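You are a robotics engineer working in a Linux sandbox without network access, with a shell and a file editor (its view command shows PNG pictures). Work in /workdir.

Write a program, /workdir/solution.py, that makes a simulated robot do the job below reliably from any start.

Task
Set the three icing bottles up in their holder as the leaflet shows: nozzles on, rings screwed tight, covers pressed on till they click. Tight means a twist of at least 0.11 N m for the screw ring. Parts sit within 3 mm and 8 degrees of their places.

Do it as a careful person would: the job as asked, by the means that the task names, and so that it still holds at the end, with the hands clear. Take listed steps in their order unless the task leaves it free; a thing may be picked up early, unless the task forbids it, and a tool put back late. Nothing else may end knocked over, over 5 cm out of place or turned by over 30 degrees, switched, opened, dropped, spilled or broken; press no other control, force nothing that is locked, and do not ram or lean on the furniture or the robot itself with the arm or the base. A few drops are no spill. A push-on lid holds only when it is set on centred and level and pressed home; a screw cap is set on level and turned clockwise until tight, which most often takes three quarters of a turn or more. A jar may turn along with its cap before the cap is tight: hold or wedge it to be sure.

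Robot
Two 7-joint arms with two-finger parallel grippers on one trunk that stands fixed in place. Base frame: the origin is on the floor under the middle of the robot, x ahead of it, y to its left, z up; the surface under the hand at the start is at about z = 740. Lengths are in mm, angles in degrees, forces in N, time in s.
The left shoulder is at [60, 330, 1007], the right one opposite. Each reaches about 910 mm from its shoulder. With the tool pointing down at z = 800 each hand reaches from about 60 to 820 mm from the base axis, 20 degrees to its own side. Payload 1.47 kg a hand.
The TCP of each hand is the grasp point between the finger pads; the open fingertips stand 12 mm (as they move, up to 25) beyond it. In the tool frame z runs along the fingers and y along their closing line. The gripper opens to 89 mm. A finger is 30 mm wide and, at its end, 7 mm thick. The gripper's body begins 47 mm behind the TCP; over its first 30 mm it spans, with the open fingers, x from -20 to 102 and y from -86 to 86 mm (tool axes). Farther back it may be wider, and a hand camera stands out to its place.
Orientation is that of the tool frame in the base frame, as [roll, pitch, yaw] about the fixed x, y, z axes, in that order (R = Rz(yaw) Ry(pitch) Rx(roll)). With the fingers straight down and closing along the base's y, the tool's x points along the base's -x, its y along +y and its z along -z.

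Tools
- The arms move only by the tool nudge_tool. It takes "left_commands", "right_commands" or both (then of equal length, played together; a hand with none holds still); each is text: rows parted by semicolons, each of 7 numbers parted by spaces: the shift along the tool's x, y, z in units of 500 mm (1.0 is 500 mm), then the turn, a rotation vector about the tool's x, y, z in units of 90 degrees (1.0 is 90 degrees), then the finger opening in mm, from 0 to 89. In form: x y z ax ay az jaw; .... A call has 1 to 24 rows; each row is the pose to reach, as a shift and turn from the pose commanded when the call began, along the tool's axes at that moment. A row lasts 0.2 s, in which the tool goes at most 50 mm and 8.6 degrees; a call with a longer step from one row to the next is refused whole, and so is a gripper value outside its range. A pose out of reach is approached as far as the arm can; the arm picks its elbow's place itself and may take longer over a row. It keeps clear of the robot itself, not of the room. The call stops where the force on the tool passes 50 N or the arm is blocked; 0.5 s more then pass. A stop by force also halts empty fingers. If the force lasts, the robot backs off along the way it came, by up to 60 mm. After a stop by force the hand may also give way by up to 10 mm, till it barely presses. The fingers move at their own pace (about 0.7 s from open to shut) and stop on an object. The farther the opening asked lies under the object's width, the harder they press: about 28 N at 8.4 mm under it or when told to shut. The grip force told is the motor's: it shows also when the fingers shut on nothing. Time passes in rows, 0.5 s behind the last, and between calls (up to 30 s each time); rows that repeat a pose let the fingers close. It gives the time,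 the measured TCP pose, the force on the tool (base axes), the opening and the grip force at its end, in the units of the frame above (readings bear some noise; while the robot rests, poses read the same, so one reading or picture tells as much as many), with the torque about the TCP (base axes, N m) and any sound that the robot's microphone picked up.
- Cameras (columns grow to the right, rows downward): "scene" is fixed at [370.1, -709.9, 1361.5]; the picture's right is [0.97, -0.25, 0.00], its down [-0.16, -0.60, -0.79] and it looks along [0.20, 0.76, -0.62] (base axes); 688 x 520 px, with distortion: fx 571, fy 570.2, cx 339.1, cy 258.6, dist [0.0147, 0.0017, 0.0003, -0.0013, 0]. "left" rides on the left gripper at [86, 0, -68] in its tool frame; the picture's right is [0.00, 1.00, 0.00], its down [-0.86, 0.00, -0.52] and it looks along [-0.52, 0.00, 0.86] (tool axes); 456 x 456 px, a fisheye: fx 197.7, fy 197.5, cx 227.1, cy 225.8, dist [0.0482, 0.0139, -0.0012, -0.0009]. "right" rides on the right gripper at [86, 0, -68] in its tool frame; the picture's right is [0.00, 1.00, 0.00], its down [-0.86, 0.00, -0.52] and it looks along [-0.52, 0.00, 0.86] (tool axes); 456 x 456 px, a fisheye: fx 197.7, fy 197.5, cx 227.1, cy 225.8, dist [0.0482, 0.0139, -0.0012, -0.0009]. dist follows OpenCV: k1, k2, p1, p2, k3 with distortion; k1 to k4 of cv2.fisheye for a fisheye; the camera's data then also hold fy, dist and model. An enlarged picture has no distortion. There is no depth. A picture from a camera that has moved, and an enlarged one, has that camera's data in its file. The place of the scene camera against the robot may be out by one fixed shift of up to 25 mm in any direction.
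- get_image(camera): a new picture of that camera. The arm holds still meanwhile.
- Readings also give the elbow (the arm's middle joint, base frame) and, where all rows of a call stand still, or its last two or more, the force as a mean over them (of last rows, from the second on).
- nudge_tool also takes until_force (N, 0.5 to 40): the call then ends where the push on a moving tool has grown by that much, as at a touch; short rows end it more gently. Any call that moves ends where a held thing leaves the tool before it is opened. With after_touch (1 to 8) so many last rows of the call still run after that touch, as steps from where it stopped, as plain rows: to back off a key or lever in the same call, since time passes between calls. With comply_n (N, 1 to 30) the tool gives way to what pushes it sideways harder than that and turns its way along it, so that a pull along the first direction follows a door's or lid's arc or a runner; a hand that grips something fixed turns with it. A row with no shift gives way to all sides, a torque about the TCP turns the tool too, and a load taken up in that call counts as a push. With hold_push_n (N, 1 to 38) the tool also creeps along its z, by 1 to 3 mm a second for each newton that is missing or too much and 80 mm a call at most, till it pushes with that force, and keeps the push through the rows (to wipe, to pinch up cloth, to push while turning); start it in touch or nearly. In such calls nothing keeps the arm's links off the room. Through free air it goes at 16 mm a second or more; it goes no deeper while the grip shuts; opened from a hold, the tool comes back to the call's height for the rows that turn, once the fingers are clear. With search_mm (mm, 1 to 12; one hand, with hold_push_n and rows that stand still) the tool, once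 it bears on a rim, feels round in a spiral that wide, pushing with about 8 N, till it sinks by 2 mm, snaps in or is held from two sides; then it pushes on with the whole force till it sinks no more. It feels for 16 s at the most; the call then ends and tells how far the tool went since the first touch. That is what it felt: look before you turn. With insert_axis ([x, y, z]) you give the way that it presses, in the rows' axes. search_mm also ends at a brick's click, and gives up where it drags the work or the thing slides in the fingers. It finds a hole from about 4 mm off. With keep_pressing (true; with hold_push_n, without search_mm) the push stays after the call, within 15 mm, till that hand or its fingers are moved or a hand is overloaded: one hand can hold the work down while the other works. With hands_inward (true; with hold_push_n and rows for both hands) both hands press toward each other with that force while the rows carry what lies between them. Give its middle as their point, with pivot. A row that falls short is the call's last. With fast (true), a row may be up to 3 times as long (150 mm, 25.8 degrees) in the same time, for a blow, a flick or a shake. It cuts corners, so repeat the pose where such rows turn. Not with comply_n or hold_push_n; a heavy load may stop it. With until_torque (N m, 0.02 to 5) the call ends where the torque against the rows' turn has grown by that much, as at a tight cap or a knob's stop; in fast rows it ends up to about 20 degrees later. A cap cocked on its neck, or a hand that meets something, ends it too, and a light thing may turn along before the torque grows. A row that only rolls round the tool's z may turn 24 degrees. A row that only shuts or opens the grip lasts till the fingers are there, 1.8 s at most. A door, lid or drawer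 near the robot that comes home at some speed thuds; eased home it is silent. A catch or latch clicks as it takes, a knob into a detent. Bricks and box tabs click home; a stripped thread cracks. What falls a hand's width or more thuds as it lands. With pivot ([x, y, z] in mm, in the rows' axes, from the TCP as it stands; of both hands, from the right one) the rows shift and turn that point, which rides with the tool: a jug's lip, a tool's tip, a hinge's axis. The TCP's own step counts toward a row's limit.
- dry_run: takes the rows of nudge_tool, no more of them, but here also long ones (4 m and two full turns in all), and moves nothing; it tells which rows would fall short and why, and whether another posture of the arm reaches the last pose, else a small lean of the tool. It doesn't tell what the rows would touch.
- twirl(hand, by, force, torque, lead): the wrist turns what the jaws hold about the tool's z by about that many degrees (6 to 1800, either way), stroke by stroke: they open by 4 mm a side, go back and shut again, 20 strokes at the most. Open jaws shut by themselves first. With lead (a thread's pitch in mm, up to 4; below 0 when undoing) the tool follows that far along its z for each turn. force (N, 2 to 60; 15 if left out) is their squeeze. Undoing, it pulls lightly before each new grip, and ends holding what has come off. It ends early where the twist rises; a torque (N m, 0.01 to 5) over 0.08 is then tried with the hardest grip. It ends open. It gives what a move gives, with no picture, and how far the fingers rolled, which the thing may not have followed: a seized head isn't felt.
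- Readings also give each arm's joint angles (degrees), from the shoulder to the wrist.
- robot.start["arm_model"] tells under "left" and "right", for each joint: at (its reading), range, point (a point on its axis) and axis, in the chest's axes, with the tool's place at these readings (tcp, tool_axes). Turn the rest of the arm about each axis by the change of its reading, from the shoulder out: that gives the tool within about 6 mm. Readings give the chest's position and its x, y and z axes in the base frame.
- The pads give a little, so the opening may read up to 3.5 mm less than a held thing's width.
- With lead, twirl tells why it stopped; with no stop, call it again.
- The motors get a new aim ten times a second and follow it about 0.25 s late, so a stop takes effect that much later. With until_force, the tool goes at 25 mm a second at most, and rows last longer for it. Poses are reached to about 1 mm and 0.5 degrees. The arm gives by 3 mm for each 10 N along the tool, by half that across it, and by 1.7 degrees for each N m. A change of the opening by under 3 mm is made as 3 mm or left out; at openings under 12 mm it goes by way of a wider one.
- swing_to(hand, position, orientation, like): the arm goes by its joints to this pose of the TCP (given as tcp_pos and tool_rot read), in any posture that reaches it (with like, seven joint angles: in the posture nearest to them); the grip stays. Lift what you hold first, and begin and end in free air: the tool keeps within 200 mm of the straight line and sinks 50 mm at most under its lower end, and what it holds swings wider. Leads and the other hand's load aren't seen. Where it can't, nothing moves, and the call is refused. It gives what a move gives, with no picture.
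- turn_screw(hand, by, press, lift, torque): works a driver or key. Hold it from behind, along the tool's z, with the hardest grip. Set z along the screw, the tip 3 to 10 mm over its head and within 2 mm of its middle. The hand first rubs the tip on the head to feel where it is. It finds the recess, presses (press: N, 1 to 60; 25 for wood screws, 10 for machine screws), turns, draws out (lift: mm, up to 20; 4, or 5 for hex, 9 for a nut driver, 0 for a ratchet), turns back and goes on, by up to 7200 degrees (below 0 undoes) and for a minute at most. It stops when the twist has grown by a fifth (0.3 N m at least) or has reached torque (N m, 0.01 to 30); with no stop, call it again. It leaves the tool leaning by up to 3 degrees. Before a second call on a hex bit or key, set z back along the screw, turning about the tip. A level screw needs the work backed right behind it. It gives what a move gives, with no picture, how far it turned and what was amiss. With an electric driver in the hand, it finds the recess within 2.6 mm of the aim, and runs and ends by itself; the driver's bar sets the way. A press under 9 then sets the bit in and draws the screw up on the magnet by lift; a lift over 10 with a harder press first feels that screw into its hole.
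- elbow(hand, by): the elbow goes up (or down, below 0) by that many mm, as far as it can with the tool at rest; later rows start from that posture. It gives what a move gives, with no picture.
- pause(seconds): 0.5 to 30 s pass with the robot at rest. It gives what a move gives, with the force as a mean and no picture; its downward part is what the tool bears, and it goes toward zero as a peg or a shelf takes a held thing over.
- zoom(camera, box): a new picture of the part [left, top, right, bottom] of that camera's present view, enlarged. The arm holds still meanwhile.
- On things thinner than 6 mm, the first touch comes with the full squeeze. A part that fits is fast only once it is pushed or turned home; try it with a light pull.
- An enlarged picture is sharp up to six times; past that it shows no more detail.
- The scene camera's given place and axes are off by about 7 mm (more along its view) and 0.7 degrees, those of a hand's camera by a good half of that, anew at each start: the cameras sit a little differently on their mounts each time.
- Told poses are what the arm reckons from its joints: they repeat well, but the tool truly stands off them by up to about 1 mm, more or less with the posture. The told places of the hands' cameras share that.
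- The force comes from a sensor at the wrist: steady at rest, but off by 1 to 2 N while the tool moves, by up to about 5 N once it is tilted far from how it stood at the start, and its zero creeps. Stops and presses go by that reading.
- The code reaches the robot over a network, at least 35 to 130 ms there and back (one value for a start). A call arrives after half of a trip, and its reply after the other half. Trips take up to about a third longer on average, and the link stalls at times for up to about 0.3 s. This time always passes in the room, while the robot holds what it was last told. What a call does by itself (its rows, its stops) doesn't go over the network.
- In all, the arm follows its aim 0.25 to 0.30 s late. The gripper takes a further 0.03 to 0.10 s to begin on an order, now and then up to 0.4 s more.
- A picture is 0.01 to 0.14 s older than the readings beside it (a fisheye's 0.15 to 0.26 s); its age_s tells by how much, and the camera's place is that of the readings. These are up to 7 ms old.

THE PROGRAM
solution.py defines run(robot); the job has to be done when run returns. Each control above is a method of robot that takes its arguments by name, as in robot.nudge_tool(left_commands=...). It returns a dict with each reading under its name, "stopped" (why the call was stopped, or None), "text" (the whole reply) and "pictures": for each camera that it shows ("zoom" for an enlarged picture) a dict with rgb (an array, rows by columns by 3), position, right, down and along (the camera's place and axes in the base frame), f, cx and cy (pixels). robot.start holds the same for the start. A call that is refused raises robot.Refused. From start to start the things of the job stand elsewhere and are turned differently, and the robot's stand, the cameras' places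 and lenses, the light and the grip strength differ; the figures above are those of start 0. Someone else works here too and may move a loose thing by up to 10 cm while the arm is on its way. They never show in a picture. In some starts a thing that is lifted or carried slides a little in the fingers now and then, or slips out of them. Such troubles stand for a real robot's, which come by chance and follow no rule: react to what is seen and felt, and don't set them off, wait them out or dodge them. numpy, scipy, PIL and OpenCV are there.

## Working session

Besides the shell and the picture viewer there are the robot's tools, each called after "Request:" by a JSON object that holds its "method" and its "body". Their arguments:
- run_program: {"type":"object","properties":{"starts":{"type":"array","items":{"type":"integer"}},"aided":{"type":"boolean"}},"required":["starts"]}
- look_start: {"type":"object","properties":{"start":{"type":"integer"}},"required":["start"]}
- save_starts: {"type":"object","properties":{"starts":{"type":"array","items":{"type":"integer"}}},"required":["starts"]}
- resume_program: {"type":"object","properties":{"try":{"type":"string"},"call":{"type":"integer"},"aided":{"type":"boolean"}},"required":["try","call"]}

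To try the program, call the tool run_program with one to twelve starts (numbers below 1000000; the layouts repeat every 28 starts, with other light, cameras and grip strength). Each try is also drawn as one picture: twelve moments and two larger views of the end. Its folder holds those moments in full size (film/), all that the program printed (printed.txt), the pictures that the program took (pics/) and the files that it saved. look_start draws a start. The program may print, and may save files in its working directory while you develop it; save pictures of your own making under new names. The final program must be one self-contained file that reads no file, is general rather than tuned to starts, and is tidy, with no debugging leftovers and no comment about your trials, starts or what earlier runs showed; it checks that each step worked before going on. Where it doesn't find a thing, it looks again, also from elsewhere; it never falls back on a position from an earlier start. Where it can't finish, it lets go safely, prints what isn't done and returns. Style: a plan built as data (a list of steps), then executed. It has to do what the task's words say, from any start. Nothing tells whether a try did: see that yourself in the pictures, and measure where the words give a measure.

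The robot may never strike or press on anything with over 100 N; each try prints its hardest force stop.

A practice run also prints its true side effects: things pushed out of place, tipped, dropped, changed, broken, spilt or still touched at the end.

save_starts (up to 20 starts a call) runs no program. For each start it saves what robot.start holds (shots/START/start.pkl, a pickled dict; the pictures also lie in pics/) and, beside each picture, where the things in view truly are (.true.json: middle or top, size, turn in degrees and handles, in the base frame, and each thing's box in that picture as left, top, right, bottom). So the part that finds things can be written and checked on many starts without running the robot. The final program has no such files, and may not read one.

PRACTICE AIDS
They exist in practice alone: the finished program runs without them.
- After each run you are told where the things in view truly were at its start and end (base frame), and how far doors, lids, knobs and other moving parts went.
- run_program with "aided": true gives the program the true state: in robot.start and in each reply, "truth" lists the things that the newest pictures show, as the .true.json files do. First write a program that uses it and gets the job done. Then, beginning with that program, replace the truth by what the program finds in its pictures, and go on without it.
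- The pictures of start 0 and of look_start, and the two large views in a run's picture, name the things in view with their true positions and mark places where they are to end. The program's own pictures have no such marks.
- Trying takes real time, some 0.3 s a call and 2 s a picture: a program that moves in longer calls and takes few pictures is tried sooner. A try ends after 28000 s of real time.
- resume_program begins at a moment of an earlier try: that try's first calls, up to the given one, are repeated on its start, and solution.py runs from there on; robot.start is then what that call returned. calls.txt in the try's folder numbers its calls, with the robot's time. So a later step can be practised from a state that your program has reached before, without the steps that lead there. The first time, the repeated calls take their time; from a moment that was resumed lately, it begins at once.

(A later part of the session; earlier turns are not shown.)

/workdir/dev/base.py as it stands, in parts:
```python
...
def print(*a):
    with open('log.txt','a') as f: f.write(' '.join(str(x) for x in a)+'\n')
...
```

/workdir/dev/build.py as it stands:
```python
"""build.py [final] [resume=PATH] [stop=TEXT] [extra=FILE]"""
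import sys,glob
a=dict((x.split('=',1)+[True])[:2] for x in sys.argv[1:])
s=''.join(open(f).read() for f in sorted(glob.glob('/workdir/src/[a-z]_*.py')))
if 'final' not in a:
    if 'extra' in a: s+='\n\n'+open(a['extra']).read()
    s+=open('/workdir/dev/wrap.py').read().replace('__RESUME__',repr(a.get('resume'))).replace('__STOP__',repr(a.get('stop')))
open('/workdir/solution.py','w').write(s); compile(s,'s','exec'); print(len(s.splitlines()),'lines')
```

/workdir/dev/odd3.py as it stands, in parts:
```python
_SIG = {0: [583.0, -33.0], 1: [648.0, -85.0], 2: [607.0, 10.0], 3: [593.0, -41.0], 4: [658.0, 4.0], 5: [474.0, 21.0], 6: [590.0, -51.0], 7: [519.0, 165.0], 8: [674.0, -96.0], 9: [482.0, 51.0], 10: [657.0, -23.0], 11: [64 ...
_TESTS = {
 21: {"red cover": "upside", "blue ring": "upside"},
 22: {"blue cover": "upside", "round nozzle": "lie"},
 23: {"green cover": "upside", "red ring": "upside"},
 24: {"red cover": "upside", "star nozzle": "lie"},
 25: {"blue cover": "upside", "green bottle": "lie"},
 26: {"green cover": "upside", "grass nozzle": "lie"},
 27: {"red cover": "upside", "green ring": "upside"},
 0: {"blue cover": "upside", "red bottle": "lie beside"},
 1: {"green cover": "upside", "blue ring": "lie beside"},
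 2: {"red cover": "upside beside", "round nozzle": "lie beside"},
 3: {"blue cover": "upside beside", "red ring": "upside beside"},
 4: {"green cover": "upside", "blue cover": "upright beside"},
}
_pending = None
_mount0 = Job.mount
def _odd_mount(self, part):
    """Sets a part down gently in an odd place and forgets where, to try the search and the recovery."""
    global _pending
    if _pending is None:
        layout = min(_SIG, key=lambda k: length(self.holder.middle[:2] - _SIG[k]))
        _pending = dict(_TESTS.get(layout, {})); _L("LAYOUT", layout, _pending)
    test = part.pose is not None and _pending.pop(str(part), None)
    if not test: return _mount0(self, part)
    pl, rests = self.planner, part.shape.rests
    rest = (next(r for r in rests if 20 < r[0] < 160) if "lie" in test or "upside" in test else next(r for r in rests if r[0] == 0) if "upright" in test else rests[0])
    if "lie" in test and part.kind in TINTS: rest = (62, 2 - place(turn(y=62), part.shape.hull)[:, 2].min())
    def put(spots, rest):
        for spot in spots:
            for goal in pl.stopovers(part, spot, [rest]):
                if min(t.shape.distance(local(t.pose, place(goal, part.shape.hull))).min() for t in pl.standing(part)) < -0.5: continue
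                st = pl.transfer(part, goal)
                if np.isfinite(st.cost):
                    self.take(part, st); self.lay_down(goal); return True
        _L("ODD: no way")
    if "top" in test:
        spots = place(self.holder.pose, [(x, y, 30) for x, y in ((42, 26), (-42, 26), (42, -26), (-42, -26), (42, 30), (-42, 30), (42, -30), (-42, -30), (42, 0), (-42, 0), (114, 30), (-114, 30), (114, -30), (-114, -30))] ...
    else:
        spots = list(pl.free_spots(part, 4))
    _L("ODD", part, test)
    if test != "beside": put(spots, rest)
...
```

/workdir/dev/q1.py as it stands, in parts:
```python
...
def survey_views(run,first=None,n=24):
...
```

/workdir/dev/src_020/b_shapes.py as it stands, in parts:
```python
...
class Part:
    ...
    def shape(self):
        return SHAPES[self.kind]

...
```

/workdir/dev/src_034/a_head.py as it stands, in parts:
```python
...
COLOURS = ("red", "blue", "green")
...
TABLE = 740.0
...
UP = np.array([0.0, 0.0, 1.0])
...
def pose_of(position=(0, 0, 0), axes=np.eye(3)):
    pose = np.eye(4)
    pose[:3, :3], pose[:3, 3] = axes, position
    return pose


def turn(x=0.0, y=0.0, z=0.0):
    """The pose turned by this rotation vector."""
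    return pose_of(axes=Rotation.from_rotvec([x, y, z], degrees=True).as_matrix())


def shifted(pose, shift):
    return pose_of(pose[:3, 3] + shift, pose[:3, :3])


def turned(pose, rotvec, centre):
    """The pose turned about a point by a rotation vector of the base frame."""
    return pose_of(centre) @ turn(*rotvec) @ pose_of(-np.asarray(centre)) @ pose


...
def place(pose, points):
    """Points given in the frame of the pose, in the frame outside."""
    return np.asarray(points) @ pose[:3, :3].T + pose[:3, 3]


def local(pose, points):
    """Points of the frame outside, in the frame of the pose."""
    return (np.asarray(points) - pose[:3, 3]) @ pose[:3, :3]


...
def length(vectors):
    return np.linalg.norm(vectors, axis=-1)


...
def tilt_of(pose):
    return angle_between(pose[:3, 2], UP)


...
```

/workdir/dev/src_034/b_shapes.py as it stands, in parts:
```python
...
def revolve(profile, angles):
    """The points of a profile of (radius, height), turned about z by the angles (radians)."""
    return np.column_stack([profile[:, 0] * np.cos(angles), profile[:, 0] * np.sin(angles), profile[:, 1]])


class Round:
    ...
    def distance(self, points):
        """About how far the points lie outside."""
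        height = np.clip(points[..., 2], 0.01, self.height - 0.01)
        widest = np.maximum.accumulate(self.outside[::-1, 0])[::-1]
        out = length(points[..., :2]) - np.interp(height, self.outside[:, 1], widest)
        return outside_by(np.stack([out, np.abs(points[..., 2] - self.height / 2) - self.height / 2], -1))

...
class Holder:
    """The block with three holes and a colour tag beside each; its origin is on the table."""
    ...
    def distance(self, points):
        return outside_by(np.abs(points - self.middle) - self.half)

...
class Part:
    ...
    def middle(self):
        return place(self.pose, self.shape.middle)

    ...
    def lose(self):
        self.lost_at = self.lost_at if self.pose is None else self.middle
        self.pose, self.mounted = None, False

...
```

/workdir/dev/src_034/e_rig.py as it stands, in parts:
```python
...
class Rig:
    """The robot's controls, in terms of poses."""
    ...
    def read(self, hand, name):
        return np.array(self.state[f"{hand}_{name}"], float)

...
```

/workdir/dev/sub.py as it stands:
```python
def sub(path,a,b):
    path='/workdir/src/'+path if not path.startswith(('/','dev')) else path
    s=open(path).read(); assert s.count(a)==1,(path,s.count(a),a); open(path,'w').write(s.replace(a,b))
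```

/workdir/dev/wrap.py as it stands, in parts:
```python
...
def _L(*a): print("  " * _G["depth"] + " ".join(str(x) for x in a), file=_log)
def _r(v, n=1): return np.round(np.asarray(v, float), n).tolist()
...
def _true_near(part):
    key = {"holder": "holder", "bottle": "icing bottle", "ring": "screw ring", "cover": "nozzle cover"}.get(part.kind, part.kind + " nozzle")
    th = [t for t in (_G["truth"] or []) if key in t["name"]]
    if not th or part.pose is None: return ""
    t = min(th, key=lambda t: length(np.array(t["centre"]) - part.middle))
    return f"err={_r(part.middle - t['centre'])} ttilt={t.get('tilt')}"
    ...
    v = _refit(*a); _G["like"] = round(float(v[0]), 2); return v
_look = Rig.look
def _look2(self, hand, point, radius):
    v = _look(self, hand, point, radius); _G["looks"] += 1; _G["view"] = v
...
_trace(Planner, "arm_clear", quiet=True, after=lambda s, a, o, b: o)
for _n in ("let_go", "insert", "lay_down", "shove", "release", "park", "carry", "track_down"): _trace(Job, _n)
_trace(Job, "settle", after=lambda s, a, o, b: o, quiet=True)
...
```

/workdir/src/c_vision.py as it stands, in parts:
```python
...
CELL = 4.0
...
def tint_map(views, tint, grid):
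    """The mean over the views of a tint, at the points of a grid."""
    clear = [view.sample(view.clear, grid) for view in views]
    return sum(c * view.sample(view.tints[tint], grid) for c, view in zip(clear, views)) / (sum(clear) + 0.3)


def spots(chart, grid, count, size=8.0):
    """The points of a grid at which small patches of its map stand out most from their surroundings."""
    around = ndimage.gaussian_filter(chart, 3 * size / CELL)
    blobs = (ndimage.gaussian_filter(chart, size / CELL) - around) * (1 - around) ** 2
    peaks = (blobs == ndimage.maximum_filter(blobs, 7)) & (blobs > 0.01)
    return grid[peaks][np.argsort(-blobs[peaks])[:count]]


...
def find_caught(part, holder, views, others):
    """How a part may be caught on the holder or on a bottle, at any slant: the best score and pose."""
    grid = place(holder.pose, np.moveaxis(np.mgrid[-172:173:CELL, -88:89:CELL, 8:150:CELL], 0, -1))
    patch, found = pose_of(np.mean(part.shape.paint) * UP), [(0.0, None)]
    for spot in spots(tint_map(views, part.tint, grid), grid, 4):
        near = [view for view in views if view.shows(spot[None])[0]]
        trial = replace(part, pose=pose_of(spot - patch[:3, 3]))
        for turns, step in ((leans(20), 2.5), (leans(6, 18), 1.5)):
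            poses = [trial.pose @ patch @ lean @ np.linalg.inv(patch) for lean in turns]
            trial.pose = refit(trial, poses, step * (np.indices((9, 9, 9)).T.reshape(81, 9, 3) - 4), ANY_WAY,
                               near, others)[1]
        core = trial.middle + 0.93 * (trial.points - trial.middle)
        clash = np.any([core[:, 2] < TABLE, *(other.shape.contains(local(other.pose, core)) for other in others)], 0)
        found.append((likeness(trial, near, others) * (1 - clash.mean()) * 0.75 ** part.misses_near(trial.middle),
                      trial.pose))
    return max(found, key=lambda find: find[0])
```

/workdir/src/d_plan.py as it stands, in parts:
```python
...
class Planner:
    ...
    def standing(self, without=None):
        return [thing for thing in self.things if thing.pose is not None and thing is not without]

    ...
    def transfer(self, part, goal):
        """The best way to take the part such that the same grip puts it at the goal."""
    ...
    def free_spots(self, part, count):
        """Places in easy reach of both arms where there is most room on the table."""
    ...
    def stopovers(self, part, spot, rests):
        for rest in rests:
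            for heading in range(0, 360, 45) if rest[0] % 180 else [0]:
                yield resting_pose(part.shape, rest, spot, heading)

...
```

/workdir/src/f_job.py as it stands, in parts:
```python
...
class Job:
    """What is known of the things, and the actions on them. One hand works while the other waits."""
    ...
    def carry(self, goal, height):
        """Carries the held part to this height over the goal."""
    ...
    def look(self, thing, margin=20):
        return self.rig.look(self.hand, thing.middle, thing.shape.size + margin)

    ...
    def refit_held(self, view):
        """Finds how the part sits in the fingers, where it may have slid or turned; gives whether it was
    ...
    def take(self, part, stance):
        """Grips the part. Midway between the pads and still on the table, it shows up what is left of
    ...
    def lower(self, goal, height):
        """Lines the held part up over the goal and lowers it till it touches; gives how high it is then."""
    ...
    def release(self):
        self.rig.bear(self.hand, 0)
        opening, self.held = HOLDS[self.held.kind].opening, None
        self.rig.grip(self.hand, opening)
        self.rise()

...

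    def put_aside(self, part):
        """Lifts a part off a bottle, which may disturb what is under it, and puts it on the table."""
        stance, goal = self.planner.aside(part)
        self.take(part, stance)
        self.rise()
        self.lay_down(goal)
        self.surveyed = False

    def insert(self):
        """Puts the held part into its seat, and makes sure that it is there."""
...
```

```bash
cd /workdir && cat > dev/q4.py <<'E'
import sys; sys.path.insert(0,'/workdir/dev')
from q1 import *
for run,first in (('033_start144',54),('033_start141',53),('033_start134',103),('033_start137',78),('033_start142',83)):
    job,V,tr=survey_views(run,first)
    grid = place(job.holder.pose, np.moveaxis(np.mgrid[-172:173:CELL, -88:89:CELL, 8:150:CELL], 0, -1))
    for c in COLOURS:
        b=job.stacks[c][0]
        if not b.mounted: continue
        ch=tint_map(V,c,grid)
        print(run,c,*[(size,local(b.pose,spots(ch,grid,4,size)).round().astype(int).tolist()) for size in (8,14)],sep='\n    ',flush=True)
E
python3 dev/q4.py
```

```text
033_start144
    red
    (8, [[3, 3, 18], [-37, 1, 22], [-57, -195, 106], [-50, -75, 130]])
    (14, [[3, 7, 2], [-46, -79, 142], [-61, -200, 102], [-78, -260, 62]])
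033_start141
    red
    (8, [[5, -1, 18], [-35, -1, 22], [21, 87, 142], [-75, -33, 102]])
    (14, [[1, -1, 14], [-43, 87, 142], [17, 87, 142], [-87, -33, 102]])
033_start134
    red
    (8, [[0, 3, 18], [13, -258, 142], [-37, 0, 22], [57, -260, 34]])
    (14, [[0, 3, 10], [77, -261, 46], [13, -258, 142], [-54, 53, 142]])
033_start134
    blue
    (8, [[-78, -169, 14], [-94, -168, 122], [-35, 2, 22], [93, 81, 30]])
    (14, [[-94, -168, 26], [-94, -168, 130], [-27, 1, 30], [93, 81, 34]])
033_start134
    green
    (8, [[-36, -1, 18], [-8, 10, 46], [-73, -23, 142], [-85, 73, 110]])
    (14, [[-16, 7, 42], [7, -26, 2], [-89, -22, 142], [-76, 117, 142]])
033_start137
    red
    (8, [[4, 4, 18], [-32, 1, 22], [-33, 17, 70], [54, -253, 58]])
    (14, [[0, 4, 10], [54, -253, 62], [84, -159, 142], [-91, 37, 142]])
033_start137
    blue
    (8, [[82, 70, 10], [88, -13, 14], [-37, -2, 18], [47, -56, 142]])
    (14, [[88, -5, 14], [82, 70, 6], [-33, -2, 6], [-38, 66, 142]])
033_start142
    red
    (8, [[4, 4, 18], [-36, 3, 18], [-84, -226, 142], [-23, -89, 142]])
    (14, [[0, 4, 10], [-84, -226, 90], [-84, -258, 70], [-27, -89, 142]])
033_start142
    blue
    (8, [[90, -97, 18], [-36, 0, 18], [0, -3, 26], [-51, 172, 142]])
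    (14, [[90, -93, 26], [-28, 0, 22], [-51, 172, 142], [47, -114, 142]])
033_start142
    green
    (8, [[-37, -3, 18], [3, -6, 26], [88, -61, 70], [-37, -11, 66]])
    (14, [[-33, -3, 18], [89, -85, 54], [-91, 84, 142], [87, -5, 114]])
```

```bash
cd /workdir && python3 - <<'E'
import sys; sys.path.insert(0,'dev')
from sub import sub
sub('c_vision.py','''    for spot in spots(tint_map(views, part.tint, grid), grid, 4):
''','''    holes = [place(holder.pose @ patch, hole) for hole in Holder.holes.values() if part.kind == "bottle"]
    for spot in (*spots(tint_map(views, part.tint, grid), grid, 4), *holes):
''')
s=open('dev/odd3.py').read()
sig=s[:s.index('_TESTS')]
open('dev/odd4.py','w').write(sig+'''_TESTS = {
 17: {"blue ring": "on green", "red cover": "on own"},
 18: {"red ring": "on own", "red cover": "on blue"},
 19: {"red bottle": "on blue", "green ring": "on own"},
 20: {"blue ring": "on own upside", "star nozzle": "lean 45"},
 21: {"round nozzle": "on blue", "blue cover": "on green"},
 22: {"red ring": "on own slant", "blue bottle": "lean 65"},
 23: {"green ring": "lean 70", "blue cover": "on own slant"},
 24: {"blue bottle": "on green", "red ring": "on blue slant"},
 25: {"red bottle": "lean 65", "blue ring": "on own"},
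 26: {"red ring": "on green", "red cover": "on green"},
 27: {"grass nozzle": "lean 45", "green ring": "on own upside"},
 0: {"red ring": "lean 70", "red bottle": "on blue slant"},
}
_pending = None
_mount0 = Job.mount
def _odd_mount(self, part):
    """Sets a part down gently in an odd place and forgets where, to try the search and the recovery."""
    global _pending
    if _pending is None:
        layout = min(_SIG, key=lambda k: length(self.holder.middle[:2] - _SIG[k]))
        _pending = dict(_TESTS.get(layout, {})); _L("LAYOUT", layout, _pending)
    test = part.pose is not None and _pending.pop(str(part), None)
    if not test: return _mount0(self, part)
    pl, words = self.planner, test.split()
    _L("ODD", part, test)
    def put(goals, height):
        for goal in goals:
            st = pl.transfer(part, goal)
            if np.isfinite(st.cost):
                self.take(part, st); self.carry(goal, height); self.refit_held(self.look(part)); self.lower(goal, height); self.release(); part.pose = goal
                return True
        _L("ODD: no way")
    if words[0] == "on":
        colour = part.colour if words[1] == "own" else words[1]
        seat = self.seat(replace(part, colour=colour)); goals = [seat]
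        if "upside" in test:
            put([g for spot in pl.free_spots(part, 3) for g in pl.stopovers(part, spot, [part.shape.rests[1]])], 20)
            goals = [shifted(seat, 33 * UP) @ turn(y=180)]
        if "slant" in test:
            goals = [shifted(turned(seat, place(turn(z=h), (28, 0, 0)), seat[:3, 3] + (22 if part.kind != "bottle" else 0) * UP), (8 if part.kind != "bottle" else 22) * UP) for h in range(0, 360, 60)]
        put(goals, 55)
    else:
        goals = []
        skin = np.vstack([part.shape.hull] + [revolve(part.shape.wall, np.full(len(part.shape.wall), a)) for a in np.arange(0, 6.28, .2)])
        for x, side in product((-42, 42, 100, -100), (1, -1)):
            pose = self.holder.pose @ pose_of((x, side * 160, 0)) @ turn(x=side * float(words[1]))
            pose = shifted(pose, (TABLE - place(pose, skin)[:, 2].min()) * UP)
            while self.holder.shape.distance(local(self.holder.pose, place(pose, skin))).min() > 1.5:
                pose = shifted(pose, -0.5 * side * self.holder.pose[:3, 1])
            if min(t.shape.distance(local(t.pose, place(pose, skin))).min() for t in pl.standing(part)) > 0.3: goals.append(pose)
        put(goals, 25)
    part.lose(); self.surveyed = False
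Job.mount = _odd_mount
''')
w=open('dev/wrap.py').read()
if 'put_aside' not in w:
    w=w.replace('"track_down"): _trace','"track_down", "put_aside"): _trace')
    w=w.replace('_look = Rig.look\n','''_fc = find_caught
def find_caught(part, *a):
    v = _fc(part, *a); _L("find_caught", part, round(float(v[0]), 2), v[1] is not None and (_r(place(v[1], part.shape.middle)), round(tilt_of(v[1])), _true_near(replace(part, pose=v[1])))); return v
_look = Rig.look
''')
    open('dev/wrap.py','w').write(w)
E
python3 dev/build.py resume=/workdir/dev/state149.pkl stop="screw blue"
```

```text
1934 lines
```

Request:
{"method": "resume_program", "body": {"try": "034_start149", "call": 224, "aided": true}}

```text
start 149: the program ran to its end; ended at 506 s after 122 calls; force stops 0; side effects: none; picture: runs/037_start149/film.png
truly, at the start (base frame, mm): bottle holder middle [482.0, 51.0, 755.0], turned 160.0 degrees; icing bottle middle [751.0, -26.0, 791.0], turned -76.0 degrees; round nozzle middle [661.0, -214.0, 758.0], turned -141.0 degrees; icing bottle middle [763.0, 56.0, 791.0], turned 144.0 degrees; star nozzle middle [660.0, 41.0, 759.0], turned 134.0 degrees; icing bottle middle [665.0, 120.0, 791.0], turned -166.0 degrees; grass nozzle middle [512.0, 182.0, 756.0], turned -4.0 degrees; screw ring middle [524.0, -316.0, 753.0], turned 109.0 degrees; nozzle cover middle [699.0, -307.0, 756.0], turned 176.0 degrees; screw ring middle [556.0, -199.0, 753.0], turned 101.0 degrees; nozzle cover middle [682.0, -128.0, 756.0], turned -4.0 degrees; screw ring middle [444.0, -206.0, 753.0], turned -56.0 degrees; nozzle cover middle [599.0, -118.0, 756.0], turned -28.0 degrees; folded blue t-shirt middle [588.0, 371.0, 771.0], turned -89.0 degrees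; folded blue t-shirt middle [598.0, 375.0, 750.0], turned -91.0 degrees; stitch wheel middle [568.0, -428.0, 763.0], turned -90.0 degrees
truly, at the end (base frame, mm): bottle holder middle [483.0, 51.0, 755.0], turned 160.0 degrees; icing bottle middle [563.0, 22.0, 797.0], turned 66.0 degrees; round nozzle middle [563.0, 22.0, 856.0], turned -14.0 degrees; icing bottle middle [482.0, 51.0, 797.0], turned 143.0 degrees; star nozzle middle [482.0, 51.0, 857.0], turned -64.0 degrees; icing bottle middle [403.0, 80.0, 797.0], turned -90.0 degrees; grass nozzle middle [403.0, 80.0, 854.0], turned 42.0 degrees; screw ring middle [563.0, 22.0, 836.0], turned -169.0 degrees; nozzle cover middle [699.0, -307.0, 756.0], turned 176.0 degrees; screw ring middle [482.0, 51.0, 844.0], turned 100.0 degrees; nozzle cover middle [682.0, -128.0, 756.0], turned -4.0 degrees; screw ring middle [444.0, -206.0, 753.0], turned -56.0 degrees; nozzle cover middle [599.0, -118.0, 756.0], turned -28.0 degrees; edge wheel middle [568.0, -512.0, 763.0], turned -90.0 degrees; folded blue t-shirt middle [588.0, 371.0, 771.0], turned -89.0 degrees; stitch wheel middle [568.0, -428.0, 763.0], turned -90.0 degrees
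```

```bash
cd /workdir && grep -v "look\|swing\|nudge\|^      [a-z]* [a-z]* (" runs/037_start149/log.txt | cut -c1-200 | head -70; python3 dev/build.py extra=dev/odd4.py; cp -r src dev/src_038
```

```text
== take_stock() [call 224, t=0]
  let_go() 
  survey() 
    park() 
    -> sits(red ring) True like=0.57 off=[0.0, 0.0, 0.0] err=[0.6, -0.6, 0.0] ttilt=0
    -> perches(star nozzle) False mounted=True like=0.17 tilt=False err=[-44.4, -78.8, 107.5] ttilt=102
    -> perches(blue bottle) True mounted=True like=0.38 tilt=0.0 err=[0.5, -0.9, 0.0] ttilt=0
    -> perches(grass nozzle) True mounted=True like=0.63 tilt=0.0 err=[0.5, -0.2, 0.2] ttilt=0
    track_down(blue ring) 
      find_caught blue ring 0.55 ([488.6, 46.3, 842.5], 30, 'err=[0.6, 0.3, -0.5] ttilt=30')
  -> survey() 
== mount(star nozzle) [call 259, t=366]
  put_aside(blue ring) 
    take(blue ring) 
      reach(blue ring, 52.0) 
        -> refind(star nozzle) like=0.43 moved=[0.5, 0.3, 0.0] err=[0.3, -1.3, -0.5] ttilt=102
        -> refind(blue ring) like=0.54 moved=[1.1, 0.4, 0.0] err=[1.7, 0.6, -0.5] ttilt=30
        -> refind(blue ring) like=0.61 moved=[-0.4, -1.3, 0.0] err=[1.3, -0.8, -0.5] ttilt=30
      -> reach(blue ring, 52.0) high by -0.8
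    -> take(blue ring) err=[1.3, -2.1, -0.5] ttilt=30 tilt=29.6 corr=[2.7, 3.2, 5.1]
    lay_down() 
      carry(20) 
        -> low_way(blue ring) [981, 906, 846, 792, 790]
        -> arm_clear(blue ring) True
      -> refit_held() sup=0.60 moved=[-0.3, 0.3, -0.5] tool=[-0.4, -0.1, 0.4] turn=[-0.2, -0.7, -0.1] err=[0.7, -1.8, 0.6] ttilt=1
      -> lower(20) gap 0.5
      release() 
      -> refind(blue ring) like=0.58 moved=[0.6, 0.4, 0.0] err=[1.6, -0.6, -0.5] ttilt=0
== take_stock() [call 277, t=419]
  let_go() 
  survey() 
    park() 
    -> sits(red ring) True like=0.59 off=[0.0, 0.0, 0.0] err=[0.8, -1.0, 0.0] ttilt=0
    -> perches(blue bottle) True mounted=True like=0.57 tilt=0.0 err=[0.7, -0.9, 0.0] ttilt=0
    -> perches(grass nozzle) True mounted=True like=0.61 tilt=0.0 err=[0.8, -0.7, 0.2] ttilt=0
  -> survey() 
== mount(star nozzle) [call 310, t=446]
  -> route(star nozzle) left cost=18 lean=7 direct=True
  take(star nozzle) 
    reach(star nozzle, 35.5) 
      park() 
      -> refind(star nozzle) like=0.49 moved=[-0.1, 0.3, 0.0] err=[0.1, -2.2, -0.5] ttilt=102
      -> refind(star nozzle) like=0.53 moved=[-0.9, -0.7, 0.0] err=[-0.7, -3.0, -0.5] ttilt=102
    -> reach(star nozzle, 35.5) high by -0.1
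  -> take(star nozzle) err=[-0.4, -2.0, -0.4] ttilt=103 tilt=103.0 corr=[2.4, 4.5, 5.2]
  insert() 
    carry(19.0) 
      -> low_way(star nozzle) [801, 858, 898, 900, 896, 895]
      -> arm_clear(star nozzle) True
    -> refit_held() sup=0.40 moved=[0.6, 0.1, 0.5] tool=[0.4, 0.3, 0.5] turn=[0.0, 0.0, -0.4] err=[0.8, 0.1, -0.8] ttilt=1
    -> refind(blue bottle) like=0.48 moved=[0.2, 0.6, 0.0] err=[0.8, -0.1, 0.0] ttilt=0
    -> lower(19.0) gap 0.3
    -> settle(0.3304438318936036) True
    release() 
== mount(blue ring) [call 329, t=481]
  -> route(blue ring) left cost=5 lean=0 direct=True
  take(blue ring) 
    reach(blue ring, 52.0) 
      -> refind(blue ring) like=0.49 moved=[0.3, -1.5, 0.0] err=[1.0, -2.2, -0.5] ttilt=0
      -> refind(green ring) like=0.52 moved=[0.3, -0.8, 0.0] err=[0.1, -0.9, -0.5] ttilt=0
      -> refind(blue ring) like=0.56 moved=[-0.8, 0.9, 0.0] err=[0.2, -1.3, -0.5] ttilt=0
    -> reach(blue ring, 52.0) high by -0.2
  -> take(blue ring) err=[-0.6, -1.2, -0.5] ttilt=0 tilt=0.1 corr=[2.9, 4.4, 5.3]
  insert() 
    carry(52.0) 
      -> low_way(blue ring) [785, 791, 866, 920]
      -> arm_clear(blue ring) True
    -> refit_held() sup=0.54 moved=[0.3, -0.2, -0.0] tool=[0.4, 0.1, 0.0] turn=[-0.2, -0.2, -0.0] err=[0.8, -1.1, 0.2] ttilt=0
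    -> refind(blue bottle) like=0.58 moved=[-1.2, -0.9, 0.0] err=[-0.3, -1.3, 0.0] ttilt=0
    -> lower(52.0) gap 0.8
1992 lines
```

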